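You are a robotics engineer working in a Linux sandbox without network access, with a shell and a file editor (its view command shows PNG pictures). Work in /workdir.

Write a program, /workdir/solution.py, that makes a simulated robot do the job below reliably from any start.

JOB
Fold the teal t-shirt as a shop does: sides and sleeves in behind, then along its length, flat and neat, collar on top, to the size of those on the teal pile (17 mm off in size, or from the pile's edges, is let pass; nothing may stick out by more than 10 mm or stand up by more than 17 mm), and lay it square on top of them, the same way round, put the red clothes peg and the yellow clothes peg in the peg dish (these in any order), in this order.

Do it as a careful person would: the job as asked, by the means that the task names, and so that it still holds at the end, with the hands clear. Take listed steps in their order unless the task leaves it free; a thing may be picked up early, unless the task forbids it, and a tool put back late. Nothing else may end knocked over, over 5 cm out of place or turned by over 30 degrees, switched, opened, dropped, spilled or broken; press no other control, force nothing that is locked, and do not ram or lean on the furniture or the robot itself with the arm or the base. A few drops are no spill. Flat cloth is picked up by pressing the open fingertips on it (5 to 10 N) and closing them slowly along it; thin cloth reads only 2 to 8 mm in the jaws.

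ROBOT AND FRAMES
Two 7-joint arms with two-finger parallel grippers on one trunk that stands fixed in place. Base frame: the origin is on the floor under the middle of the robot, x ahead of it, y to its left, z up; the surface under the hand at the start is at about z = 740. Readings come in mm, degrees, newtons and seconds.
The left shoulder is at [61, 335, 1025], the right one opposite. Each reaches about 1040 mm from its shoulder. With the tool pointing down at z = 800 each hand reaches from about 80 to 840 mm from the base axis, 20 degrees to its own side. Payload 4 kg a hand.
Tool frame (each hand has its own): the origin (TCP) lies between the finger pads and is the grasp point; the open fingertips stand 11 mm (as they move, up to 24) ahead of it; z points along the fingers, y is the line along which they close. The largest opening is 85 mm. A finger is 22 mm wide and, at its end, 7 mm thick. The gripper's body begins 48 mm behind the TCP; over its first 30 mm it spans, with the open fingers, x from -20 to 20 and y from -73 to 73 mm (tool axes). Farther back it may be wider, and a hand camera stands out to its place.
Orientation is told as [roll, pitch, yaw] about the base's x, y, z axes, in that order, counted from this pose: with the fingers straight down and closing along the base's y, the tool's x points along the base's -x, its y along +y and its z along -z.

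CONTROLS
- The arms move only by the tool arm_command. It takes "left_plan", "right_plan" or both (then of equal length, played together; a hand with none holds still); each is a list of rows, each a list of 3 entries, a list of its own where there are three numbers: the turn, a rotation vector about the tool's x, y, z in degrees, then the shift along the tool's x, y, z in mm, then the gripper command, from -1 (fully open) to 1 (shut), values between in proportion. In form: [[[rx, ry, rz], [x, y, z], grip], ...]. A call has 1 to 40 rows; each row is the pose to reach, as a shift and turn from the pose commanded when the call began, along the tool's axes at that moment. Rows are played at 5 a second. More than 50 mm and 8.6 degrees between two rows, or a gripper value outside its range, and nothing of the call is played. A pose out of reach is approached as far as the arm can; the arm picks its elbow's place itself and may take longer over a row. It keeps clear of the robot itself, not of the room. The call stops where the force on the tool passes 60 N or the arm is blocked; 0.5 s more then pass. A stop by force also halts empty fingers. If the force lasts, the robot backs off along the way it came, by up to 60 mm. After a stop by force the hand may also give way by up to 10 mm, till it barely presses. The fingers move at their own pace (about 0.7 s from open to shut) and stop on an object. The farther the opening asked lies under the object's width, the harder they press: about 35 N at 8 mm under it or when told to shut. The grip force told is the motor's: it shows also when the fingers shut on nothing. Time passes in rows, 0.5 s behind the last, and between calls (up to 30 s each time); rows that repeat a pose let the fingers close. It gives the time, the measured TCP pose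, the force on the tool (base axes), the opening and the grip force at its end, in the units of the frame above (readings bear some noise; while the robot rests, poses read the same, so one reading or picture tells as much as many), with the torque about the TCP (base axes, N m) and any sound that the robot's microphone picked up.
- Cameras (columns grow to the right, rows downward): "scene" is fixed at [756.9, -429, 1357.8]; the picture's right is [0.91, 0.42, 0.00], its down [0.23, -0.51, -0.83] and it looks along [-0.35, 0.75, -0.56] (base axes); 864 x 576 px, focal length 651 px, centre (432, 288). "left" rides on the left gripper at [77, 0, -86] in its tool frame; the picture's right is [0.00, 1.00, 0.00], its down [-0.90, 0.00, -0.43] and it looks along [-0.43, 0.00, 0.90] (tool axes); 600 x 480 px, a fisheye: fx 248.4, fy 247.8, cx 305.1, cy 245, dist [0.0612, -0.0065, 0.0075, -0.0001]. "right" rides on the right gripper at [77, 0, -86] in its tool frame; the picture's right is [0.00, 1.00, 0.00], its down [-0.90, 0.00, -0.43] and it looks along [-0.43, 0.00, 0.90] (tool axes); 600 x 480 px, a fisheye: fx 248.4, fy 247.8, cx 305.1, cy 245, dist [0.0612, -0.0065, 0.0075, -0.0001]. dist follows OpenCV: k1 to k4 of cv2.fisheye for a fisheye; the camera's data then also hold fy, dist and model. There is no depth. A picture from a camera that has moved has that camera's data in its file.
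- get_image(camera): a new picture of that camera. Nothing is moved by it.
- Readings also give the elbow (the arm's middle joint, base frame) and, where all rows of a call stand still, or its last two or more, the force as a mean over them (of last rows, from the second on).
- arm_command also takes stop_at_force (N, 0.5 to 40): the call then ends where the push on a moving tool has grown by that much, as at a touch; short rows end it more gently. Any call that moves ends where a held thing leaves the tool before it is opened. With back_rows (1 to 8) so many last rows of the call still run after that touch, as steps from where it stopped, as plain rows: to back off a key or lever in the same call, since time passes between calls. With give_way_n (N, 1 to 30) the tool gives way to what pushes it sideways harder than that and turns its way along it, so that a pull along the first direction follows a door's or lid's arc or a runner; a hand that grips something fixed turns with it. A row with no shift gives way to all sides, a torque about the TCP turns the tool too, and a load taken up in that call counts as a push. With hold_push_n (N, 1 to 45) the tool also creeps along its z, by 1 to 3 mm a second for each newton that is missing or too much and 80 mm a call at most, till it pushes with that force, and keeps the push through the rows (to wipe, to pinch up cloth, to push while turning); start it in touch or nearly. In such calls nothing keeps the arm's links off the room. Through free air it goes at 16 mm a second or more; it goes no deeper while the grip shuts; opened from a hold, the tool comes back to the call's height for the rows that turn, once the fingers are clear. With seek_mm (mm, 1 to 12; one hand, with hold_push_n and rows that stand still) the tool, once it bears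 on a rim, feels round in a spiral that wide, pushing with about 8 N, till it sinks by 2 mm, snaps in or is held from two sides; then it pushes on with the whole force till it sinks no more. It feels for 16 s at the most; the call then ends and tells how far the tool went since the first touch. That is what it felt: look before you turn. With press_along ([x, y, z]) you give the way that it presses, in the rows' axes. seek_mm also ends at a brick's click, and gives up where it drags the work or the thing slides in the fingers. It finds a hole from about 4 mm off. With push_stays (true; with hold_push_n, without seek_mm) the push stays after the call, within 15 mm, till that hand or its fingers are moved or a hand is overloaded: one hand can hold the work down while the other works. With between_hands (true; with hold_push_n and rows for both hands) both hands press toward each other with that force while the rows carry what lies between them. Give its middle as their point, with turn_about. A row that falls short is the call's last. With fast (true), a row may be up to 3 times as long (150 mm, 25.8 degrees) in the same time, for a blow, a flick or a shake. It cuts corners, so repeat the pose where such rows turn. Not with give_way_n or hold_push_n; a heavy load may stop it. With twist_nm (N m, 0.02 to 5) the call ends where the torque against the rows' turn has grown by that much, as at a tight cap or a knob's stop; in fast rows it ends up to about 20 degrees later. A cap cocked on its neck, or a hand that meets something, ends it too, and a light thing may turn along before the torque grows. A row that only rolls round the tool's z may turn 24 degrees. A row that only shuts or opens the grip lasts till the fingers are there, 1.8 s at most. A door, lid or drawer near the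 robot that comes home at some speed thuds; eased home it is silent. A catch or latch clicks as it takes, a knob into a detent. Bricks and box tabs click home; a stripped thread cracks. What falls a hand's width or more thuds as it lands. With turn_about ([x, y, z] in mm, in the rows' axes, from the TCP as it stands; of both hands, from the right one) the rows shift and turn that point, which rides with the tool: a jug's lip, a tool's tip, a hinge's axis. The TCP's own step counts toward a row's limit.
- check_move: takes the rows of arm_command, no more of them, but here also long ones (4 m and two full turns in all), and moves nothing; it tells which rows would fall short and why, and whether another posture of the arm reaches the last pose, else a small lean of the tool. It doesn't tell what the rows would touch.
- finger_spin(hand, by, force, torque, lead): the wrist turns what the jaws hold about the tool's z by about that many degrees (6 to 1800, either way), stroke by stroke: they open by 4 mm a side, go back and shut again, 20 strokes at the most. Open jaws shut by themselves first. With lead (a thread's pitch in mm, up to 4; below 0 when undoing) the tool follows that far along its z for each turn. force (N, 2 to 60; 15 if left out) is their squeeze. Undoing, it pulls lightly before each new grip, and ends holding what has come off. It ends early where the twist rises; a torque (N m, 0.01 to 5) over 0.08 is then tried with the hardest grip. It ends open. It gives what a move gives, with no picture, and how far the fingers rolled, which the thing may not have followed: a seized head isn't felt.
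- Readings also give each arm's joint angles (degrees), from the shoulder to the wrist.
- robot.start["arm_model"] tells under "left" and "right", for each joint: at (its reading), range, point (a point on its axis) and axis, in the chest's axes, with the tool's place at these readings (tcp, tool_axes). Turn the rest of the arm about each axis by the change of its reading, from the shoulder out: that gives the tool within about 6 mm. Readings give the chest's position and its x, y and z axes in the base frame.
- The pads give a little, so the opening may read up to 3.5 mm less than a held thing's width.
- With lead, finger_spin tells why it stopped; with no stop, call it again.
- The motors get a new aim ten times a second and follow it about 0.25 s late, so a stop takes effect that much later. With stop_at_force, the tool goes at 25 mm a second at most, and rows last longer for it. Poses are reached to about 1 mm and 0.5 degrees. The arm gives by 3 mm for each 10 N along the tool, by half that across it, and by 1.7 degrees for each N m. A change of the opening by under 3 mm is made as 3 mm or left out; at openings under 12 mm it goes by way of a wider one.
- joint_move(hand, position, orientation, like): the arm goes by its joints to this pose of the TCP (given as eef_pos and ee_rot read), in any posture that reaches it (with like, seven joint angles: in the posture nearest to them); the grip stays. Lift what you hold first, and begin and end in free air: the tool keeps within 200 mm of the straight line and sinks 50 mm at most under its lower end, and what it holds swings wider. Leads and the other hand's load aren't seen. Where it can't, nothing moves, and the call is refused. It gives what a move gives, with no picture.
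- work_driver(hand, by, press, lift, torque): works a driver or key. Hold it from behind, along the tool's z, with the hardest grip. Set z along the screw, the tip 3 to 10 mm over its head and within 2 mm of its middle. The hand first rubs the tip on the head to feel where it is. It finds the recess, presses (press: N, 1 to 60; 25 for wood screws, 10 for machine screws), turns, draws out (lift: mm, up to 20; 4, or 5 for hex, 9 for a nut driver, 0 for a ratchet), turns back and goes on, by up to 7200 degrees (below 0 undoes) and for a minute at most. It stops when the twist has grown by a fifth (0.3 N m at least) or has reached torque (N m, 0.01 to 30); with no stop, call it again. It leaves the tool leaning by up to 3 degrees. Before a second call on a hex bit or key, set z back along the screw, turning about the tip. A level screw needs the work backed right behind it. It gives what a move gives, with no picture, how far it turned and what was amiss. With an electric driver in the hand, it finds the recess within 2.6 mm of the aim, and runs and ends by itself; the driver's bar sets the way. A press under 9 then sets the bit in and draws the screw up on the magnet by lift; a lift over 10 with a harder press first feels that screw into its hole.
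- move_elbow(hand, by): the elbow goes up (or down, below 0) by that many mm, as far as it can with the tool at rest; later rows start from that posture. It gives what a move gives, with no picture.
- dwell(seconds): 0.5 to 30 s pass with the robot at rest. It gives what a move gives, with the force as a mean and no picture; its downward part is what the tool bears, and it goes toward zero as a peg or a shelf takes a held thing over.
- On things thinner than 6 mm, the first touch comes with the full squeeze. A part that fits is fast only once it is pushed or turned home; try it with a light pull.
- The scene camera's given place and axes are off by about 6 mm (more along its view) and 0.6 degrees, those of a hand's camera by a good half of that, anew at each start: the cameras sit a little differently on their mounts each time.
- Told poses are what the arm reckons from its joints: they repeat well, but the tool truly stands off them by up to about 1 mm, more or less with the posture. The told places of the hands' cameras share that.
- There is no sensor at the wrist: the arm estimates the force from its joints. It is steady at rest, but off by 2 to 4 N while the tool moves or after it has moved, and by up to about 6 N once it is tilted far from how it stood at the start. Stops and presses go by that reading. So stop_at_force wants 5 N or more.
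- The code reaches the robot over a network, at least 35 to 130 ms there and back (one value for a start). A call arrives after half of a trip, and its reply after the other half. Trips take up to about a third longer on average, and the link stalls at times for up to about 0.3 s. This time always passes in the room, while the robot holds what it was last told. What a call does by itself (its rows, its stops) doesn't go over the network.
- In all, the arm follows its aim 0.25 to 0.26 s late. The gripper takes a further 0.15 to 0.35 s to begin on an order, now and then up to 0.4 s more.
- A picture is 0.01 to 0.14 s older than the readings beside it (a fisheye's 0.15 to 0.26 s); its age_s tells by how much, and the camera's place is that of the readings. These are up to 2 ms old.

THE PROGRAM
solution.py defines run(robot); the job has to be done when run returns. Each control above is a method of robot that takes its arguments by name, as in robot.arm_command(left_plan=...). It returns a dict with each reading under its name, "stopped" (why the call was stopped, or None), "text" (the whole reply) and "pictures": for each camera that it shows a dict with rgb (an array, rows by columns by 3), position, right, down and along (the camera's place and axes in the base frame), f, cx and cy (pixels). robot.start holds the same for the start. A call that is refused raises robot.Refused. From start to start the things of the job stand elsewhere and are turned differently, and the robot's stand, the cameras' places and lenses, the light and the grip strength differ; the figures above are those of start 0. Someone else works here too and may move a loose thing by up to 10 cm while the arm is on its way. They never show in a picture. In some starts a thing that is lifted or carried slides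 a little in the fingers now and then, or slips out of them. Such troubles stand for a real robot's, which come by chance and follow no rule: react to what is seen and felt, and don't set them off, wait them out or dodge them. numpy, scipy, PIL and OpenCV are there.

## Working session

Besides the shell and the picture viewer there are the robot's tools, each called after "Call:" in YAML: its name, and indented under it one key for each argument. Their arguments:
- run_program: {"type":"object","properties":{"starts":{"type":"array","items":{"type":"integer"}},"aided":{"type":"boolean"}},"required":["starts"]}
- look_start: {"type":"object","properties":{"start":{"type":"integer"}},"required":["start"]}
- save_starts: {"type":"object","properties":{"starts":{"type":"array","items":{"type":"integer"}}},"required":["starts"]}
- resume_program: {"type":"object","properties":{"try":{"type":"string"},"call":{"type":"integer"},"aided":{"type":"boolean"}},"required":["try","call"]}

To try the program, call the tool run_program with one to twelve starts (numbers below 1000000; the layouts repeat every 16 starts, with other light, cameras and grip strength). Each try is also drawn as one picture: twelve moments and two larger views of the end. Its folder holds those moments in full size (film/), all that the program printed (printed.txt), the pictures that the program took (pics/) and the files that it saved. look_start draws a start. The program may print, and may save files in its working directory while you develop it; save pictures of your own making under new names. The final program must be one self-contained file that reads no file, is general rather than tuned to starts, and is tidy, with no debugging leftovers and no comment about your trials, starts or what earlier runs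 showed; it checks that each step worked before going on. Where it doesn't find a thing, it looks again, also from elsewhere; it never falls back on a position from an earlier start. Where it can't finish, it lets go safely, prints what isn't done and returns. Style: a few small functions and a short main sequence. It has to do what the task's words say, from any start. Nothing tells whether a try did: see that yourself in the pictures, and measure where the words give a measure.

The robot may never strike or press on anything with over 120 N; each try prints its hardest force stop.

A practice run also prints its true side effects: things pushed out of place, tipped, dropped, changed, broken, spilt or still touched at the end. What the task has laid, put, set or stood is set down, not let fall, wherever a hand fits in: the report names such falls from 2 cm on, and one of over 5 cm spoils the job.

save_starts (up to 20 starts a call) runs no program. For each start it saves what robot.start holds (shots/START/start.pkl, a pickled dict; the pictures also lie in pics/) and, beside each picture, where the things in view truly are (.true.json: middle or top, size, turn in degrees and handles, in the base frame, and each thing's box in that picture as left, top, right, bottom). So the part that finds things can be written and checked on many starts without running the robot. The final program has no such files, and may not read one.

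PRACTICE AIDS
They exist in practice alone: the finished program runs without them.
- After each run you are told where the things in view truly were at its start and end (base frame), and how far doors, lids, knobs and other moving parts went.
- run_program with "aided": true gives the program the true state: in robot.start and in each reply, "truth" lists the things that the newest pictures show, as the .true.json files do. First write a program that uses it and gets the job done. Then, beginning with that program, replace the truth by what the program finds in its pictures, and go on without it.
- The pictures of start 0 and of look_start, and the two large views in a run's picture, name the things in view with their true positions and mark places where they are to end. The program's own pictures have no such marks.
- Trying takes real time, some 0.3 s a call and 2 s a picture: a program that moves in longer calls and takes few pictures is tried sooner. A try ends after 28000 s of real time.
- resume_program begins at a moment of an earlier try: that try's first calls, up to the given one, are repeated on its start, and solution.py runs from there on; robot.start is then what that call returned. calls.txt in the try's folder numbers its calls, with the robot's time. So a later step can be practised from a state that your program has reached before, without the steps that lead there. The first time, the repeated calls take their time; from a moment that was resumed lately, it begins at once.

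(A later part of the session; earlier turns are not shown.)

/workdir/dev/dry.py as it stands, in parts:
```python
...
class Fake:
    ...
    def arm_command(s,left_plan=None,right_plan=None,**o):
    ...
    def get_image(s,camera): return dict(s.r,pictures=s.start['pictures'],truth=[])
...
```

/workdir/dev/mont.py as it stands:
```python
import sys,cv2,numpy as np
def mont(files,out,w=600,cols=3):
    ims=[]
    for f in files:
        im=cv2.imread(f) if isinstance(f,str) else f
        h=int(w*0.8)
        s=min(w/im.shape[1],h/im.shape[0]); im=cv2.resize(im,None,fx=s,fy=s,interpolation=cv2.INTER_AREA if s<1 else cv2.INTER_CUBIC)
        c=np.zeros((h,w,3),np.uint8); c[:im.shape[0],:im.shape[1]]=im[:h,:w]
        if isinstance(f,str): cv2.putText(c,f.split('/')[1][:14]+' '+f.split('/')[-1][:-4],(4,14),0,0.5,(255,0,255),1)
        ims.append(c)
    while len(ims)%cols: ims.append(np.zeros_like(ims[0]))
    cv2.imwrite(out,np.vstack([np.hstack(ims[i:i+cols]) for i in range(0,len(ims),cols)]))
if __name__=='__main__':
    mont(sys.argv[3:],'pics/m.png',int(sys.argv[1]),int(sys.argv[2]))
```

```bash
mkdir -p /workdir/dev/p && cd /workdir/dev/p && cat > 0head.py <<'E'
"""Fold the teal t-shirt, lay it on the teal pile, then put the red and the yellow peg in the dish.

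Lengths are in mm and angles in degrees, in the robot's base frame.
"""
from collections import namedtuple

import cv2
import numpy as np
from scipy.spatial.transform import Rotation

TABLE = 740.0
HANDS = ("left", "right")
SIDE = {"left": 1, "right": -1}


class Trouble(Exception):
    """A step did not work out."""


def unit(heading):
    return np.stack([np.cos(np.radians(heading)), np.sin(np.radians(heading))], -1)


def heading_of(v):
    return np.degrees(np.arctan2(v[1], v[0]))


def wrapped(angle, period=360):
    return (angle + period / 2) % period - period / 2


def size(v):
    return np.linalg.norm(v, axis=-1)


class Frame:
    """A place and a heading on the table; its own coordinates run ahead and to the left."""

    def __init__(self, origin, heading):
        self.origin, self.heading = np.array(origin, float), heading
        self.ahead, self.left = unit(heading), unit(heading + 90)

    def base(self, points):
        return self.origin + np.asarray(points) @ [self.ahead, self.left]

    def own(self, points):
        return (np.asarray(points) - self.origin) @ np.transpose([self.ahead, self.left])
E
cat > 1arms.py <<'E'


# ---------------------------------------------------------------- moving the arms

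# A hand's pose: the point held at the fingertips, the yaw, the lean of the fingers toward x and y,
# the opening, and where that point lies across the fingers' width.
PLACE, ATTITUDE, LEAN = slice(0, 3), slice(3, 6), slice(4, 6)
Z, YAW, GAP, EDGE = 2, 3, 6, 7
DOWN = np.diag([-1.0, 1.0, -1.0])
SHOULDER = {hand: np.array([60.0, 333.0 * SIDE[hand], 1025.0]) for hand in HANDS}
UPPER_ARM, FOREARM, WRIST_TO_TIP = 421.0, 314.0, 333.0
# Balls that enclose a hand and its camera: back from the fingertips, toward the camera, radius.
HAND_BALLS = np.array([[55, 0, 22], [115, 0, 48], [190, 0, 48], [260, 0, 48], [333, 0, 52], [112, 85, 30], [190, 75, 30]])
RADII = np.r_[HAND_BALLS[:, 2], 50, 50, 55]
LEANS = np.array([(x, y) for x in range(-84, 85, 6) for y in range(-84, 85, 6)], float)


def tool_axes(attitude):
    yaw, x, y = np.transpose(attitude)
    lean = Rotation.from_rotvec(np.stack([y, -x, 0 * x], -1), degrees=True)
    return (lean * Rotation.from_rotvec(np.stack([0 * x, 0 * x, yaw], -1), degrees=True)).as_matrix() @ DOWN


def attitude_of(axes, yaw_near):
    lean = unit(heading_of(axes[:, 2])) * np.degrees(np.arccos(np.clip(-axes[2, 2], -1, 1)))
    flat = Rotation.from_rotvec([-lean[1], lean[0], 0], degrees=True).as_matrix() @ axes @ DOWN
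    return np.r_[yaw_near + wrapped(heading_of(flat[:, 0]) - yaw_near), lean]


def tcp_of(pose):
    fingertips = np.sqrt(57.5 ** 2 - (pose[GAP] / 2 - 5.5) ** 2) - 33
    return pose[PLACE] - tool_axes(pose[ATTITUDE]) @ [pose[EDGE], 0, fingertips]


def bearing(hand, place):
    return heading_of(np.asarray(place)[:2] - SHOULDER[hand][:2])


def arm_shapes(hand, place, attitudes):
    """For each attitude: the balls that enclose the arm, and by how much it is beyond its joints' easy range."""
    axes = tool_axes(attitudes)
    balls = place - axes[:, None, :, 2] * HAND_BALLS[:, :1] + axes[:, None, :, 0] * HAND_BALLS[:, 1:2]
    wrist = place - axes[:, :, 2] * WRIST_TO_TIP
    span = size(wrist - SHOULDER[hand])[:, None]
    along = (wrist - SHOULDER[hand]) / span
    up = [0, 0, 1] - along * along[:, 2:]
    bend = np.arccos(np.clip((span ** 2 + FOREARM ** 2 - UPPER_ARM ** 2) / (2 * span * FOREARM), -1, 1))
    forearm = np.cos(bend) * along - np.sin(bend) * up / size(up)[:, None]
    wrist_bend = np.degrees(np.arccos(np.clip((forearm * axes[:, :, 2]).sum(1), -1, 1)))
    strain = np.max([0 * wrist_bend, span[:, 0] - 706, 300 - span[:, 0], 3 * (wrist_bend - 106)], 0)
    arm = wrist[:, None] - forearm[:, None] * FOREARM * np.array([[1 / 3], [2 / 3], [1]])
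    return np.concatenate([balls, arm], 1), strain


class Arms:
    """Both arms, moved by the points at their fingertips; the hands lean as reach and room demand."""

    def __init__(self, robot):
        self.robot, self.reading, self.pose = robot, robot.start, {}
        self.room = None
        for hand in HANDS:
            roll = SIDE[hand] * self.reading[hand + "_joint angles"][6]
            self.pose[hand] = np.array([0, 0, 0, 180 - roll + bearing(hand, self.reading[hand + "_eef_pos"]), 0, 0, self.opening(hand), 0])
            self.take_reading(hand)

    def opening(self, hand):
        return min(85.0, self.reading[hand + "_grip_width"])

    def holds(self, hand):
        return self.pose[hand][GAP] == 0 and self.opening(hand) > 0.6

    def take_reading(self, hand):
        pose = self.pose[hand]
        axes = Rotation.from_euler("xyz", self.reading[hand + "_ee_rot"], degrees=True).as_matrix() @ DOWN
        pose[ATTITUDE] = attitude_of(axes, pose[YAW])
        pose[PLACE] += self.reading[hand + "_eef_pos"] - tcp_of(pose)

    def play(self, paths, pace=45, **options):
        """Runs through a list of poses for each hand; False if the arms were stopped or fell short."""
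        rows, last = [], {hand: self.pose[hand] for hand in paths}
        for poses in zip(*paths.values()):
            goal = dict(zip(paths, poses))
            steps = max(max(size(tcp_of(goal[h]) - tcp_of(last[h])) / pace, 1,
                            (abs(goal[h][YAW] - last[h][YAW]) + size(goal[h][LEAN] - last[h][LEAN])) / 8.2) for h in paths)
            for t in np.linspace(0, 1, int(np.ceil(steps)) + 1)[1:]:
                rows.append({h: last[h] + (goal[h] - last[h]) * t for h in paths})
            last = goal
        return all(self.send(rows[i:i + 40], **options) for i in range(0, len(rows), 40))

    def send(self, rows, **options):
        plans = {}
        for hand in rows[0]:
            origin, axes = tcp_of(self.pose[hand]), tool_axes(self.pose[hand][ATTITUDE])
            plans[hand + "_plan"] = [[Rotation.from_matrix(axes.T @ tool_axes(row[hand][ATTITUDE])).as_rotvec(degrees=True).tolist(),
                                      (axes.T @ (tcp_of(row[hand]) - origin)).tolist(),
                                      float(np.clip(1 - row[hand][GAP] / 42.5, -1, 1))] for row in rows]
        self.reading = self.robot.arm_command(**plans, **options)
        arrived = not self.reading["stopped"]
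        for hand, pose in rows[-1].items():
            arrived &= size(tcp_of(pose) - self.reading[hand + "_eef_pos"]) < 9 + 0.5 * size(self.reading[hand + "_force"])
        for hand, pose in rows[-1].items():
            if arrived:
                self.pose[hand] = pose.copy()
            else:
                self.pose[hand][YAW] = (self.pose[hand][YAW] + pose[YAW]) / 2
                self.take_reading(hand)
        return arrived

    def choose(self, places, choices):
        """Picks for each hand the cheapest of its (attitudes, costs) that reaches its place and keeps clear."""
        shapes, costs = {}, {}
        for hand in HANDS:
            attitudes, cost = choices.get(hand, (self.pose[hand][None, ATTITUDE], 0))
            shapes[hand], strain = arm_shapes(hand, places.get(hand, self.pose[hand][PLACE]), attitudes)
            free = self.room.distance(shapes[hand]) if self.room else shapes[hand][..., 2] - TABLE
            costs[hand] = cost + 60 * strain ** 2 + 30 * np.maximum(RADII + 6 - free, 0).max(1) ** 2
        best = {hand: np.argmin(costs[hand]) for hand in HANDS}
        for weight in (0.02, 0.1, 0.5, 3, 3):
            for hand, other in (HANDS, HANDS[::-1]):
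                apart = size(shapes[hand][:, :, None] - shapes[other][best[other]]) - RADII[:, None] - RADII
                best[hand] = np.argmin(costs[hand] + weight * np.maximum(95 - apart.min((1, 2)), 0) ** 2)
        return {hand: choices[hand][0][best[hand]] for hand in choices}

    def route(self, ways, attitudes=None, gap=None):
        """Poses along a list of places for each hand, turning evenly toward the wished attitudes."""
        paths = {hand: [] for hand in ways}
        count = len(next(iter(ways.values())))
        for k in range(count):
            choices = {}
            for hand in ways:
                now = self.pose[hand][ATTITUDE]
                wish = now + (np.array((attitudes or {}).get(hand, [now[0], 0, 0])) - now) * (k + 1) / count
                choices[hand] = (wish + np.c_[0 * LEANS[:, 0], LEANS], size(LEANS) ** 2)
            places = {hand: np.array(ways[hand][k], float) for hand in ways}
            for hand, attitude in self.choose(places, choices).items():
                paths[hand].append(np.r_[places[hand], attitude, self.pose[hand][GAP] if gap is None else gap, self.pose[hand][EDGE]])
        return paths

    def move(self, ways, attitudes=None, gap=None, **options):
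        return self.play(self.route(ways, attitudes, gap), **options)

    def travel(self, places, attitudes=None, gap=None):
        """Takes empty hands to their places, high above the things on the table."""
        ways = {}
        for hand, place in places.items():
            start = np.maximum(self.pose[hand][PLACE], [-np.inf, -np.inf, TABLE + 110])
            ways[hand] = np.linspace(start, np.maximum(place, [-np.inf, -np.inf, TABLE + 110]), 4)
        if not (self.move(ways, attitudes, gap) or self.move({hand: way[-1:] for hand, way in ways.items()}, attitudes, gap)):
            raise Trouble("an arm could not get where it had to")

    def shift(self, hands, steps, **options):
        """Steps of (shift, gap) from where the hands are, without turning them."""
        return self.play({hand: [np.r_[self.pose[hand][PLACE] + shift, self.pose[hand][ATTITUDE], gap, self.pose[hand][EDGE]]
                                 for shift, gap in steps] for hand in hands}, **options)

    def rest(self, *hands):
        """Draws hands back to their own sides, out of the other's way and view."""
        places = {hand: np.array([380, 450 * SIDE[hand], 1000.0]) for hand in hands}
        places = {hand: place for hand, place in places.items() if size(place - self.pose[hand][PLACE]) > 20}
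        if places:
            self.travel(places, {hand: [180, 0, 0] for hand in places})

    def only(self, hand):
        self.rest(*(other for other in HANDS if other != hand))
        return hand

    def look(self, spot, height=350, hand=None, yaw=180):
        """A picture from above a spot, with open fingers."""
        hand = hand or self.only("left" if spot[1] > 0 else "right")
        self.travel({hand: np.r_[spot - unit(yaw - 180) * 100, TABLE + height]}, {hand: [yaw, 0, 0]}, gap=85)
        return self.picture(hand)

    def picture(self, hand):
        return self.robot.get_image(camera=hand)["pictures"][hand]
E
cat > ../hooks.py <<'E'


# ================================================================ development hooks
import time as _time


def log(*a):
    with open("log.txt", "a") as f:
        print(*a, file=f)


def _r(v, n=0):
    return np.round(np.asarray(v, float), n).astype(int if n == 0 else float).tolist()


_send = Arms.send
def _logged_send(self, rows, **o):
    t0 = _time.time()
    ok = _send(self, rows, **o)
    r = self.reading
    for h, p in rows[-1].items():
        log("  %.1f" % r["clock"], h[0].upper(), "n%d" % len(rows), _r(p), "err %.1f" % size(tcp_of(p) - r[h + "_eef_pos"]), "w", r[h + "_grip_width"], "F", _r(r[h + "_force"]), "j", _r(r[h + "_joint angles"]), "real %.0f" % (_time.time() - t0))
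    for line in r["text"].split("\n"):
        if line.strip() and not line.startswith(("clock", "left_", "right_", "chest")) and "joints allow" not in line:
            log("     >", line[:260])
    if not ok:
        log("     !! NOT ARRIVED", r["stopped"])
    return ok
Arms.send = _logged_send

TRUTH = {}
def _picture(self, hand):
    r = self.robot.get_image(camera=hand)
    for t in r.get("truth") or []:
        TRUTH.setdefault(t["name"], {})[t.get("centre", t.get("top"))[2] // 15 if t["name"].startswith("folded") else tuple(t.get("centre", t.get("top"))) if "peg" == t["name"][-3:] else 0] = t
    log("  picture", hand)
    return r["pictures"][hand]
Arms.picture = _picture
E
cat > ../e15.py <<'E'


def run(robot):
    import json
    A = Arms(robot)
    A.travel({"left": [400, 250, 1130], "right": [400, -300, 1130]}, {h: [180, 0, 0] for h in HANDS}, gap=85)
    A.picture("left"); A.picture("right")
    piles = list(TRUTH["folded teal t-shirt"].values())
    top = max(piles, key=lambda t: t["centre"][2])
    heap = np.array(TRUTH["teal t-shirt"][0]["centre"][:2])
    A.look(np.array(top["centre"][:2]), 330, "right")
    A.look(heap, 330)
    for t in list(TRUTH["clothes peg"].values())[:2]:
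        A.look(np.array(t["centre"][:2]), 150, A.only("left"))
    A.look(np.array(TRUTH["dish"][0]["top"][:2]), 200, "left")
    json.dump({k: list(v.values()) for k, v in TRUTH.items()}, open("truth.json", "w"))
E
cd /workdir; cat dev/p/0head.py dev/p/1arms.py dev/hooks.py dev/e15.py > solution.py
python - <<'E'
import sys; sys.path.insert(0,'dev')
import dry,runpy,os,time
os.chdir('/tmp')
g=runpy.run_path('/workdir/solution.py'); f=dry.Fake(); A=g['Arms'](f)
import numpy as np
t=time.time()
A.travel({"left": [400, 250, 1130], "right": [400, -300, 1130]}, {h: [180, 0, 0] for h in g['HANDS']}, gap=85)
for s in ([570,-640],[740,118],[280,66],[600,-22]):
    A.look(np.array(s,float),330); print({h:A.pose[h].round().tolist() for h in A.pose})
print(time.time()-t)
E
```

```text
{'left': [380.0, 450.0, 1000.0, 180.0, 0.0, 0.0, 85.0, 0.0], 'right': [470.0, -640.0, 1070.0, 180.0, 0.0, 0.0, 85.0, 0.0]}
{'left': [640.0, 118.0, 1070.0, 180.0, 6.0, 0.0, 85.0, 0.0], 'right': [380.0, -450.0, 1000.0, 180.0, 0.0, 0.0, 85.0, 0.0]}
{'left': [180.0, 66.0, 1070.0, 180.0, 0.0, 0.0, 85.0, 0.0], 'right': [380.0, -450.0, 1000.0, 180.0, 0.0, 0.0, 85.0, 0.0]}
{'left': [380.0, 450.0, 1000.0, 180.0, 0.0, 0.0, 85.0, 0.0], 'right': [500.0, -22.0, 1070.0, 180.0, 0.0, 0.0, 85.0, 0.0]}
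0.7257535457611084
```

Call:
run_program:
  starts: [0,1,2,3,4,5,6,7,8,9,10,11]
  aided: true

```text
start 0: the program ran to its end; ended at 22 s after 15 calls; force stops 0; side effects: none; picture: runs/023_start0/film.png
truly, at the start (base frame, mm): teal t-shirt middle [601.0, -22.0, 766.0], its own corners (two of the hem, then the upper outer ends) [[615.0, -34.0, 741.0], [604.0, 31.0, 741.0], [597.0, 73.0, 745.0], [636.0, -114.0, 741.0]], the middle of its top edge [642.0, 86.0, 741.0], 24% lying open; clothes peg middle [497.0, 387.0, 747.0], turned -79.0 degrees; dish top [694.0, 419.0, 747.0], turned -52.0 degrees; clothes peg middle [419.0, 441.0, 747.0], turned 128.0 degrees
truly, at the end (base frame, mm): teal t-shirt middle [601.0, -22.0, 766.0], its own corners (two of the hem, then the upper outer ends) [[615.0, -34.0, 741.0], [604.0, 31.0, 741.0], [597.0, 73.0, 745.0], [636.0, -114.0, 741.0]], the middle of its top edge [642.0, 86.0, 741.0], 24% lying open; clothes peg middle [497.0, 387.0, 747.0], turned -79.0 degrees; dish top [694.0, 419.0, 747.0], turned -52.0 degrees; clothes peg middle [419.0, 441.0, 747.0], turned 128.0 degrees; peg dish middle [694.0, 419.0, 761.0], turned -52.0 degrees; folded teal t-shirt middle [571.0, -325.0, 792.0], turned -113.0 degrees; folded teal t-shirt middle [576.0, -321.0, 771.0], turned -112.0 degrees; folded teal t-shirt middle [568.0, -323.0, 750.0], turned -115.0 degrees

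start 1: the program crashed; ended at 6 s after 3 calls; force stops 0; side effects: none; picture: runs/023_start1/film.png
truly, at the start (base frame, mm): teal t-shirt middle [646.0, -252.0, 766.0], its own corners (two of the hem, then the upper outer ends) [[665.0, -251.0, 741.0], [611.0, -212.0, 741.0], [576.0, -188.0, 745.0], [736.0, -292.0, 741.0]], the middle of its top edge [599.0, -147.0, 741.0], 24% lying open; clothes peg middle [550.0, -60.0, 747.0], turned -25.0 degrees; dish top [741.0, 118.0, 747.0], turned -108.0 degrees; clothes peg middle [525.0, 164.0, 747.0], turned -98.0 degrees; peg dish middle [741.0, 118.0, 761.0], turned -108.0 degrees; folded teal t-shirt middle [616.0, -579.0, 792.0], turned -71.0 degrees; folded teal t-shirt middle [620.0, -574.0, 771.0], turned -70.0 degrees; folded teal t-shirt middle [617.0, -580.0, 750.0], turned -73.0 degrees
truly, at the end (base frame, mm): teal t-shirt middle [646.0, -252.0, 766.0], its own corners (two of the hem, then the upper outer ends) [[665.0, -251.0, 741.0], [611.0, -212.0, 741.0], [576.0, -188.0, 745.0], [736.0, -292.0, 741.0]], the middle of its top edge [599.0, -147.0, 741.0], 24% lying open; clothes peg middle [550.0, -60.0, 747.0], turned -25.0 degrees; dish top [741.0, 118.0, 747.0], turned -108.0 degrees; clothes peg middle [525.0, 164.0, 747.0], turned -98.0 degrees
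Traceback (most recent call last):
  File "solution.py", line 267, in run
    piles = list(TRUTH["folded teal t-shirt"].values())
                 ~~~~~^^^^^^^^^^^^^^^^^^^^^^^
KeyError: 'folded teal t-shirt'

start 2: the program ran to its end; ended at 21 s after 14 calls; force stops 0; side effects: none; picture: runs/023_start2/film.png
truly, at the start (base frame, mm): teal t-shirt middle [566.0, 77.0, 766.0], its own corners (two of the hem, then the upper outer ends) [[585.0, 78.0, 741.0], [531.0, 117.0, 741.0], [497.0, 142.0, 745.0], [656.0, 36.0, 741.0]], the middle of its top edge [520.0, 182.0, 741.0], 24% lying open; clothes peg middle [453.0, 376.0, 747.0], turned 45.0 degrees; dish top [643.0, 417.0, 747.0], turned -53.0 degrees; clothes peg middle [417.0, 499.0, 747.0], turned 130.0 degrees; peg dish middle [643.0, 417.0, 761.0], turned -53.0 degrees
truly, at the end (base frame, mm): teal t-shirt middle [566.0, 77.0, 766.0], its own corners (two of the hem, then the upper outer ends) [[585.0, 78.0, 741.0], [531.0, 117.0, 741.0], [497.0, 142.0, 745.0], [656.0, 36.0, 741.0]], the middle of its top edge [520.0, 182.0, 741.0], 24% lying open; clothes peg middle [453.0, 376.0, 747.0], turned 45.0 degrees; dish top [643.0, 417.0, 747.0], turned -53.0 degrees; clothes peg middle [417.0, 499.0, 747.0], turned 130.0 degrees; peg dish middle [643.0, 417.0, 761.0], turned -53.0 degrees; folded teal t-shirt middle [667.0, -279.0, 792.0], turned -92.0 degrees; folded teal t-shirt middle [673.0, -275.0, 771.0], turned -91.0 degrees; folded teal t-shirt middle [667.0, -283.0, 750.0], turned -94.0 degrees

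start 3: the program ran to its end; ended at 27 s after 15 calls; force stops 0; side effects: none; picture: runs/023_start3/film.png
truly, at the start (base frame, mm): teal t-shirt middle [543.0, -102.0, 766.0], its own corners (two of the hem, then the upper outer ends) [[562.0, -107.0, 741.0], [521.0, -54.0, 741.0], [494.0, -21.0, 745.0], [618.0, -167.0, 741.0]], the middle of its top edge [528.0, 12.0, 741.0], 24% lying open; clothes peg middle [462.0, 229.0, 747.0], turned 34.0 degrees; dish top [624.0, 329.0, 747.0], turned -124.0 degrees; clothes peg middle [328.0, 382.0, 747.0], turned -129.0 degrees; peg dish middle [624.0, 329.0, 761.0], turned -124.0 degrees
truly, at the end (base frame, mm): teal t-shirt middle [543.0, -102.0, 766.0], its own corners (two of the hem, then the upper outer ends) [[562.0, -107.0, 741.0], [521.0, -54.0, 741.0], [494.0, -21.0, 745.0], [618.0, -167.0, 741.0]], the middle of its top edge [528.0, 12.0, 741.0], 24% lying open; clothes peg middle [462.0, 229.0, 747.0], turned 34.0 degrees; dish top [624.0, 329.0, 747.0], turned -124.0 degrees; clothes peg middle [328.0, 382.0, 747.0], turned -129.0 degrees; peg dish middle [624.0, 329.0, 761.0], turned -124.0 degrees; folded teal t-shirt middle [601.0, -460.0, 792.0], turned -88.0 degrees; folded teal t-shirt middle [609.0, -453.0, 771.0], turned -87.0 degrees; folded teal t-shirt middle [602.0, -462.0, 750.0], turned -90.0 degrees

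start 4: the program ran to its end; ended at 26 s after 15 calls; force stops 0; side effects: none; picture: runs/023_start4/film.png
truly, at the start (base frame, mm): teal t-shirt middle [549.0, -172.0, 766.0], its own corners (two of the hem, then the upper outer ends) [[568.0, -171.0, 741.0], [516.0, -130.0, 741.0], [483.0, -104.0, 745.0], [638.0, -216.0, 741.0]], the middle of its top edge [507.0, -65.0, 741.0], 24% lying open; clothes peg middle [395.0, 103.0, 747.0], turned 13.0 degrees; dish top [608.0, 227.0, 747.0], turned -107.0 degrees; clothes peg middle [408.0, 193.0, 747.0], turned 41.0 degrees; peg dish middle [608.0, 227.0, 761.0], turned -107.0 degrees
truly, at the end (base frame, mm): teal t-shirt middle [549.0, -172.0, 766.0], its own corners (two of the hem, then the upper outer ends) [[568.0, -171.0, 741.0], [516.0, -130.0, 741.0], [483.0, -104.0, 745.0], [638.0, -216.0, 741.0]], the middle of its top edge [507.0, -65.0, 741.0], 24% lying open; clothes peg middle [395.0, 103.0, 747.0], turned 13.0 degrees; dish top [608.0, 227.0, 747.0], turned -107.0 degrees; clothes peg middle [408.0, 193.0, 747.0], turned 41.0 degrees; peg dish middle [608.0, 227.0, 761.0], turned -107.0 degrees; folded teal t-shirt middle [444.0, -521.0, 792.0], turned -103.0 degrees; folded teal t-shirt middle [449.0, -524.0, 771.0], turned -102.0 degrees; folded teal t-shirt middle [442.0, -527.0, 750.0], turned -104.0 degrees

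start 5: the program ran to its end; ended at 19 s after 14 calls; force stops 0; side effects: none; picture: runs/023_start5/film.png
truly, at the start (base frame, mm): teal t-shirt middle [416.0, 34.0, 766.0], its own corners (two of the hem, then the upper outer ends) [[433.0, 27.0, 741.0], [403.0, 86.0, 741.0], [384.0, 124.0, 745.0], [478.0, -43.0, 741.0]], the middle of its top edge [423.0, 149.0, 741.0], 24% lying open; clothes peg middle [282.0, 321.0, 747.0], turned 61.0 degrees; dish top [422.0, 362.0, 747.0], turned -57.0 degrees; clothes peg middle [311.0, 523.0, 747.0], turned -28.0 degrees; peg dish middle [422.0, 362.0, 761.0], turned -57.0 degrees
truly, at the end (base frame, mm): teal t-shirt middle [416.0, 34.0, 766.0], its own corners (two of the hem, then the upper outer ends) [[433.0, 27.0, 741.0], [403.0, 86.0, 741.0], [384.0, 124.0, 745.0], [478.0, -43.0, 741.0]], the middle of its top edge [423.0, 149.0, 741.0], 24% lying open; clothes peg middle [282.0, 321.0, 747.0], turned 61.0 degrees; dish top [422.0, 362.0, 747.0], turned -57.0 degrees; clothes peg middle [311.0, 523.0, 747.0], turned -28.0 degrees; peg dish middle [422.0, 362.0, 761.0], turned -57.0 degrees; folded teal t-shirt middle [426.0, -359.0, 792.0], turned -116.0 degrees; folded teal t-shirt middle [431.0, -353.0, 771.0], turned -114.0 degrees; folded teal t-shirt middle [423.0, -356.0, 750.0], turned -117.0 degrees

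start 6: the program ran to its end; ended at 28 s after 15 calls; force stops 0; side effects: none; picture: runs/023_start6/film.png
truly, at the start (base frame, mm): teal t-shirt middle [503.0, -181.0, 766.0], its own corners (two of the hem, then the upper outer ends) [[522.0, -179.0, 741.0], [467.0, -141.0, 741.0], [432.0, -118.0, 745.0], [594.0, -219.0, 741.0]], the middle of its top edge [454.0, -77.0, 741.0], 24% lying open; clothes peg middle [417.0, 79.0, 747.0], turned 40.0 degrees; dish top [623.0, 174.0, 747.0], turned -119.0 degrees; clothes peg middle [306.0, 269.0, 747.0], turned -36.0 degrees; peg dish middle [623.0, 174.0, 761.0], turned -119.0 degrees
truly, at the end (base frame, mm): teal t-shirt middle [503.0, -181.0, 766.0], its own corners (two of the hem, then the upper outer ends) [[522.0, -179.0, 741.0], [467.0, -141.0, 741.0], [432.0, -118.0, 745.0], [594.0, -219.0, 741.0]], the middle of its top edge [454.0, -77.0, 741.0], 24% lying open; clothes peg middle [417.0, 79.0, 747.0], turned 40.0 degrees; dish top [623.0, 174.0, 747.0], turned -119.0 degrees; clothes peg middle [306.0, 269.0, 747.0], turned -36.0 degrees; peg dish middle [623.0, 174.0, 761.0], turned -119.0 degrees; folded teal t-shirt middle [554.0, -492.0, 792.0], turned -86.0 degrees; folded teal t-shirt middle [561.0, -483.0, 771.0], turned -85.0 degrees; folded teal t-shirt middle [557.0, -492.0, 750.0], turned -87.0 degrees

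start 7: the program ran to its end; ended at 22 s after 14 calls; force stops 0; side effects: none; picture: runs/023_start7/film.png
truly, at the start (base frame, mm): teal t-shirt middle [392.0, 24.0, 766.0], its own corners (two of the hem, then the upper outer ends) [[411.0, 24.0, 741.0], [358.0, 65.0, 741.0], [324.0, 90.0, 745.0], [481.0, -19.0, 741.0]], the middle of its top edge [348.0, 130.0, 741.0], 24% lying open; clothes peg middle [343.0, 257.0, 747.0], turned 159.0 degrees; dish top [588.0, 356.0, 747.0], turned -92.0 degrees; clothes peg middle [329.0, 536.0, 747.0], turned 33.0 degrees; peg dish middle [588.0, 356.0, 761.0], turned -92.0 degrees
truly, at the end (base frame, mm): teal t-shirt middle [392.0, 24.0, 766.0], its own corners (two of the hem, then the upper outer ends) [[411.0, 24.0, 741.0], [358.0, 65.0, 741.0], [324.0, 90.0, 745.0], [481.0, -19.0, 741.0]], the middle of its top edge [348.0, 130.0, 741.0], 24% lying open; clothes peg middle [343.0, 257.0, 747.0], turned 159.0 degrees; dish top [588.0, 356.0, 747.0], turned -92.0 degrees; clothes peg middle [329.0, 536.0, 747.0], turned 33.0 degrees; peg dish middle [588.0, 356.0, 761.0], turned -92.0 degrees; folded teal t-shirt middle [453.0, -368.0, 792.0], turned -96.0 degrees; folded teal t-shirt middle [458.0, -368.0, 771.0], turned -95.0 degrees; folded teal t-shirt middle [452.0, -376.0, 750.0], turned -98.0 degrees

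start 8: the program ran to its end; ended at 22 s after 15 calls; force stops 0; side effects: none; picture: runs/023_start8/film.png
truly, at the start (base frame, mm): teal t-shirt middle [532.0, -43.0, 766.0], its own corners (two of the hem, then the upper outer ends) [[550.0, -50.0, 741.0], [516.0, 8.0, 741.0], [493.0, 43.0, 745.0], [599.0, -116.0, 741.0]], the middle of its top edge [531.0, 72.0, 741.0], 24% lying open; clothes peg middle [421.0, 323.0, 747.0], turned 107.0 degrees; dish top [653.0, 372.0, 747.0], turned -75.0 degrees; clothes peg middle [449.0, 419.0, 747.0], turned 172.0 degrees; folded teal t-shirt middle [612.0, -251.0, 792.0], turned -95.0 degrees
truly, at the end (base frame, mm): teal t-shirt middle [532.0, -43.0, 766.0], its own corners (two of the hem, then the upper outer ends) [[550.0, -50.0, 741.0], [516.0, 8.0, 741.0], [493.0, 43.0, 745.0], [599.0, -116.0, 741.0]], the middle of its top edge [531.0, 72.0, 741.0], 24% lying open; clothes peg middle [421.0, 323.0, 747.0], turned 107.0 degrees; dish top [653.0, 372.0, 747.0], turned -75.0 degrees; clothes peg middle [449.0, 419.0, 747.0], turned 172.0 degrees; peg dish middle [653.0, 372.0, 761.0], turned -75.0 degrees; folded teal t-shirt middle [612.0, -251.0, 792.0], turned -95.0 degrees; folded teal t-shirt middle [618.0, -249.0, 771.0], turned -94.0 degrees; folded teal t-shirt middle [612.0, -257.0, 750.0], turned -97.0 degrees

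start 9: the program crashed; ended at 6 s after 3 calls; force stops 0; side effects: none; picture: runs/023_start9/film.png
truly, at the start (base frame, mm): teal t-shirt middle [614.0, -313.0, 766.0], its own corners (two of the hem, then the upper outer ends) [[630.0, -324.0, 741.0], [610.0, -260.0, 741.0], [597.0, -220.0, 745.0], [662.0, -400.0, 741.0]], the middle of its top edge [639.0, -201.0, 741.0], 24% lying open; clothes peg middle [472.0, -68.0, 747.0], turned 143.0 degrees; dish top [652.0, 130.0, 747.0], turned -69.0 degrees; clothes peg middle [524.0, 135.0, 747.0], turned -99.0 degrees; peg dish middle [652.0, 130.0, 761.0], turned -69.0 degrees
truly, at the end (base frame, mm): teal t-shirt middle [614.0, -313.0, 766.0], its own corners (two of the hem, then the upper outer ends) [[630.0, -324.0, 741.0], [610.0, -260.0, 741.0], [597.0, -220.0, 745.0], [662.0, -400.0, 741.0]], the middle of its top edge [639.0, -201.0, 741.0], 24% lying open; clothes peg middle [472.0, -68.0, 747.0], turned 143.0 degrees; dish top [652.0, 130.0, 747.0], turned -69.0 degrees; clothes peg middle [524.0, 135.0, 747.0], turned -99.0 degrees
Traceback (most recent call last):
  File "solution.py", line 267, in run
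    piles = list(TRUTH["folded teal t-shirt"].values())
                 ~~~~~^^^^^^^^^^^^^^^^^^^^^^^
KeyError: 'folded teal t-shirt'

start 10: the program crashed; ended at 6 s after 3 calls; force stops 0; side effects: none; picture: runs/023_start10/film.png
truly, at the start (base frame, mm): teal t-shirt middle [579.0, -41.0, 766.0], its own corners (two of the hem, then the upper outer ends) [[595.0, -52.0, 741.0], [576.0, 12.0, 741.0], [563.0, 52.0, 745.0], [626.0, -128.0, 741.0]], the middle of its top edge [606.0, 70.0, 741.0], 24% lying open; clothes peg middle [487.0, 287.0, 747.0], turned -90.0 degrees; dish top [666.0, 310.0, 747.0], turned -88.0 degrees; clothes peg middle [424.0, 460.0, 747.0], turned -66.0 degrees; peg dish middle [666.0, 310.0, 761.0], turned -88.0 degrees
truly, at the end (base frame, mm): teal t-shirt middle [579.0, -41.0, 766.0], its own corners (two of the hem, then the upper outer ends) [[595.0, -52.0, 741.0], [576.0, 12.0, 741.0], [563.0, 52.0, 745.0], [626.0, -128.0, 741.0]], the middle of its top edge [606.0, 70.0, 741.0], 24% lying open; clothes peg middle [487.0, 287.0, 747.0], turned -90.0 degrees; dish top [666.0, 310.0, 747.0], turned -88.0 degrees; clothes peg middle [424.0, 460.0, 747.0], turned -66.0 degrees
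Traceback (most recent call last):
  File "solution.py", line 267, in run
    piles = list(TRUTH["folded teal t-shirt"].values())
                 ~~~~~^^^^^^^^^^^^^^^^^^^^^^^
KeyError: 'folded teal t-shirt'

start 11: the program crashed; ended at 6 s after 3 calls; force stops 0; side effects: none; picture: runs/023_start11/film.png
truly, at the start (base frame, mm): teal t-shirt middle [425.0, -211.0, 766.0], its own corners (two of the hem, then the upper outer ends) [[443.0, -214.0, 741.0], [400.0, -163.0, 741.0], [372.0, -132.0, 745.0], [503.0, -271.0, 741.0]], the middle of its top edge [404.0, -98.0, 741.0], 24% lying open; clothes peg middle [279.0, 66.0, 747.0], turned -66.0 degrees; dish top [484.0, 90.0, 747.0], turned -106.0 degrees; clothes peg middle [384.0, 235.0, 747.0], turned -26.0 degrees; peg dish middle [484.0, 90.0, 761.0], turned -106.0 degrees
truly, at the end (base frame, mm): teal t-shirt middle [425.0, -211.0, 766.0], its own corners (two of the hem, then the upper outer ends) [[443.0, -214.0, 741.0], [400.0, -163.0, 741.0], [372.0, -132.0, 745.0], [503.0, -271.0, 741.0]], the middle of its top edge [404.0, -98.0, 741.0], 24% lying open; clothes peg middle [279.0, 66.0, 747.0], turned -66.0 degrees; dish top [484.0, 90.0, 747.0], turned -106.0 degrees; clothes peg middle [384.0, 235.0, 747.0], turned -26.0 degrees; peg dish middle [484.0, 90.0, 761.0], turned -106.0 degrees
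Traceback (most recent call last):
  File "solution.py", line 267, in run
    piles = list(TRUTH["folded teal t-shirt"].values())
                 ~~~~~^^^^^^^^^^^^^^^^^^^^^^^
KeyError: 'folded teal t-shirt'
```

Call:
run_program:
  starts: [12,13,14,15]
  aided: true

```text
start 12: the program ran to its end; ended at 27 s after 15 calls; force stops 0; side effects: none; picture: runs/024_start12/film.png
truly, at the start (base frame, mm): teal t-shirt middle [581.0, -142.0, 766.0], its own corners (two of the hem, then the upper outer ends) [[597.0, -152.0, 741.0], [575.0, -89.0, 741.0], [560.0, -50.0, 745.0], [632.0, -227.0, 741.0]], the middle of its top edge [602.0, -29.0, 741.0], 24% lying open; clothes peg middle [403.0, 134.0, 747.0], turned -125.0 degrees; dish top [653.0, 126.0, 747.0], turned -107.0 degrees; clothes peg middle [373.0, 359.0, 747.0], turned -178.0 degrees; folded teal t-shirt middle [595.0, -442.0, 792.0], turned -66.0 degrees; folded teal t-shirt middle [598.0, -440.0, 771.0], turned -65.0 degrees; folded teal t-shirt middle [596.0, -446.0, 750.0], turned -68.0 degrees; peg dish middle [653.0, 126.0, 761.0], turned -107.0 degrees
truly, at the end (base frame, mm): teal t-shirt middle [581.0, -142.0, 766.0], its own corners (two of the hem, then the upper outer ends) [[597.0, -152.0, 741.0], [575.0, -89.0, 741.0], [560.0, -50.0, 745.0], [632.0, -227.0, 741.0]], the middle of its top edge [602.0, -29.0, 741.0], 24% lying open; clothes peg middle [403.0, 134.0, 747.0], turned -125.0 degrees; dish top [653.0, 126.0, 747.0], turned -107.0 degrees; clothes peg middle [373.0, 359.0, 747.0], turned -178.0 degrees; peg dish middle [653.0, 126.0, 761.0], turned -107.0 degrees; folded teal t-shirt middle [595.0, -442.0, 792.0], turned -66.0 degrees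; folded teal t-shirt middle [598.0, -440.0, 771.0], turned -65.0 degrees; folded teal t-shirt middle [596.0, -446.0, 750.0], turned -68.0 degrees

start 13: the program ran to its end; ended at 24 s after 15 calls; force stops 0; side effects: none; picture: runs/024_start13/film.png
truly, at the start (base frame, mm): teal t-shirt middle [448.0, -93.0, 766.0], its own corners (two of the hem, then the upper outer ends) [[466.0, -101.0, 741.0], [435.0, -42.0, 741.0], [414.0, -5.0, 745.0], [511.0, -170.0, 741.0]], the middle of its top edge [453.0, 21.0, 741.0], 24% lying open; clothes peg middle [454.0, 168.0, 747.0], turned -66.0 degrees; dish top [575.0, 176.0, 747.0], turned -102.0 degrees; clothes peg middle [517.0, 357.0, 747.0], turned 8.0 degrees; peg dish middle [575.0, 176.0, 761.0], turned -102.0 degrees; folded teal t-shirt middle [547.0, -396.0, 792.0], turned -63.0 degrees; folded teal t-shirt middle [549.0, -394.0, 771.0], turned -62.0 degrees; folded teal t-shirt middle [548.0, -402.0, 750.0], turned -64.0 degrees
truly, at the end (base frame, mm): teal t-shirt middle [448.0, -93.0, 766.0], its own corners (two of the hem, then the upper outer ends) [[466.0, -101.0, 741.0], [435.0, -42.0, 741.0], [414.0, -5.0, 745.0], [511.0, -170.0, 741.0]], the middle of its top edge [453.0, 21.0, 741.0], 24% lying open; clothes peg middle [454.0, 168.0, 747.0], turned -66.0 degrees; dish top [575.0, 176.0, 747.0], turned -102.0 degrees; clothes peg middle [517.0, 357.0, 747.0], turned 8.0 degrees; peg dish middle [575.0, 176.0, 761.0], turned -102.0 degrees; folded teal t-shirt middle [547.0, -396.0, 792.0], turned -63.0 degrees; folded teal t-shirt middle [549.0, -394.0, 771.0], turned -62.0 degrees; folded teal t-shirt middle [548.0, -402.0, 750.0], turned -64.0 degrees

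start 14: the program crashed; ended at 6 s after 3 calls; force stops 0; side effects: none; picture: runs/024_start14/film.png
truly, at the start (base frame, mm): teal t-shirt middle [531.0, -285.0, 766.0], its own corners (two of the hem, then the upper outer ends) [[549.0, -290.0, 741.0], [509.0, -236.0, 741.0], [484.0, -203.0, 745.0], [604.0, -351.0, 741.0]], the middle of its top edge [518.0, -171.0, 741.0], 24% lying open; clothes peg middle [537.0, -11.0, 747.0], turned -150.0 degrees; dish top [623.0, 127.0, 747.0], turned -55.0 degrees; clothes peg middle [300.0, 86.0, 747.0], turned 128.0 degrees; peg dish middle [623.0, 127.0, 761.0], turned -55.0 degrees; folded teal t-shirt middle [488.0, -633.0, 792.0], turned -94.0 degrees
truly, at the end (base frame, mm): teal t-shirt middle [531.0, -285.0, 766.0], its own corners (two of the hem, then the upper outer ends) [[549.0, -290.0, 741.0], [509.0, -236.0, 741.0], [484.0, -203.0, 745.0], [604.0, -351.0, 741.0]], the middle of its top edge [518.0, -171.0, 741.0], 24% lying open; clothes peg middle [537.0, -11.0, 747.0], turned -150.0 degrees; dish top [623.0, 127.0, 747.0], turned -55.0 degrees; clothes peg middle [300.0, 86.0, 747.0], turned 128.0 degrees
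Traceback (most recent call last):
  File "solution.py", line 267, in run
    piles = list(TRUTH["folded teal t-shirt"].values())
                 ~~~~~^^^^^^^^^^^^^^^^^^^^^^^
KeyError: 'folded teal t-shirt'

start 15: the program crashed; ended at 6 s after 3 calls; force stops 0; side effects: none; picture: runs/024_start15/film.png
truly, at the start (base frame, mm): teal t-shirt middle [557.0, -162.0, 766.0], its own corners (two of the hem, then the upper outer ends) [[575.0, -168.0, 741.0], [539.0, -112.0, 741.0], [515.0, -76.0, 745.0], [626.0, -233.0, 741.0]], the middle of its top edge [552.0, -47.0, 741.0], 24% lying open; clothes peg middle [390.0, 31.0, 747.0], turned 24.0 degrees; dish top [688.0, 220.0, 747.0], turned -59.0 degrees; clothes peg middle [472.0, 171.0, 747.0], turned -28.0 degrees; peg dish middle [688.0, 220.0, 761.0], turned -59.0 degrees; folded teal t-shirt middle [646.0, -441.0, 792.0], turned -62.0 degrees; folded teal t-shirt middle [648.0, -438.0, 771.0], turned -61.0 degrees; folded teal t-shirt middle [646.0, -447.0, 750.0], turned -64.0 degrees
truly, at the end (base frame, mm): teal t-shirt middle [557.0, -162.0, 766.0], its own corners (two of the hem, then the upper outer ends) [[575.0, -168.0, 741.0], [539.0, -112.0, 741.0], [515.0, -76.0, 745.0], [626.0, -233.0, 741.0]], the middle of its top edge [552.0, -47.0, 741.0], 24% lying open; clothes peg middle [390.0, 31.0, 747.0], turned 24.0 degrees; dish top [688.0, 220.0, 747.0], turned -59.0 degrees; clothes peg middle [472.0, 171.0, 747.0], turned -28.0 degrees
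Traceback (most recent call last):
  File "solution.py", line 267, in run
    piles = list(TRUTH["folded teal t-shirt"].values())
                 ~~~~~^^^^^^^^^^^^^^^^^^^^^^^
KeyError: 'folded teal t-shirt'
```

```bash
cd /workdir; ls runs | tail -17 | tr '\n' ' '; grep -h -E ">|!!" runs/02[34]_*/log.txt | cut -c1-200 | sort | uniq -c | head; cat runs/023_start9/log.txt | cut -c1-170
```

```text
022_start0 023_start0 023_start1 023_start10 023_start11 023_start2 023_start3 023_start4 023_start5 023_start6 023_start7 023_start8 023_start9 024_start12 024_start13 024_start14 024_start15   5.6 L n24 [400, 250, 1130, 180, 0, 0, 85, 0] err 0.8 w 85.2 F [0, -2, 1] j [-5, 6, -20, 84, 2, 91, -15] real 4
  5.6 R n24 [400, -300, 1130, 180, 0, 0, 85, 0] err 0.6 w 85.2 F [-1, 0, 0] j [-18, 5, -25, 85, 2, 91, -7] real 4
  picture left
  picture right
```

```bash
cd /workdir; ls runs/023_start6/pics | grep png | tr '\n' ' '; python - <<'E'
import sys,glob; sys.path.insert(0,'dev')
from mont import mont
L=[]
for r in ('023_start6','023_start8'):
    L+=[f for f in sorted(glob.glob(f'runs/{r}/pics/*.png')) if '/000_' not in f]
L+=[f for f in sorted(glob.glob(f'runs/023_start1/pics/*.png')) if '/000_' not in f]
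mont(L,'pics/m.png',450,4)
E
```

```text
000_left.png 000_right.png 000_scene.png 003_left.png 004_right.png 006_right.png 010_right.png 014_left.png 017_left.png 019_left.png 
```

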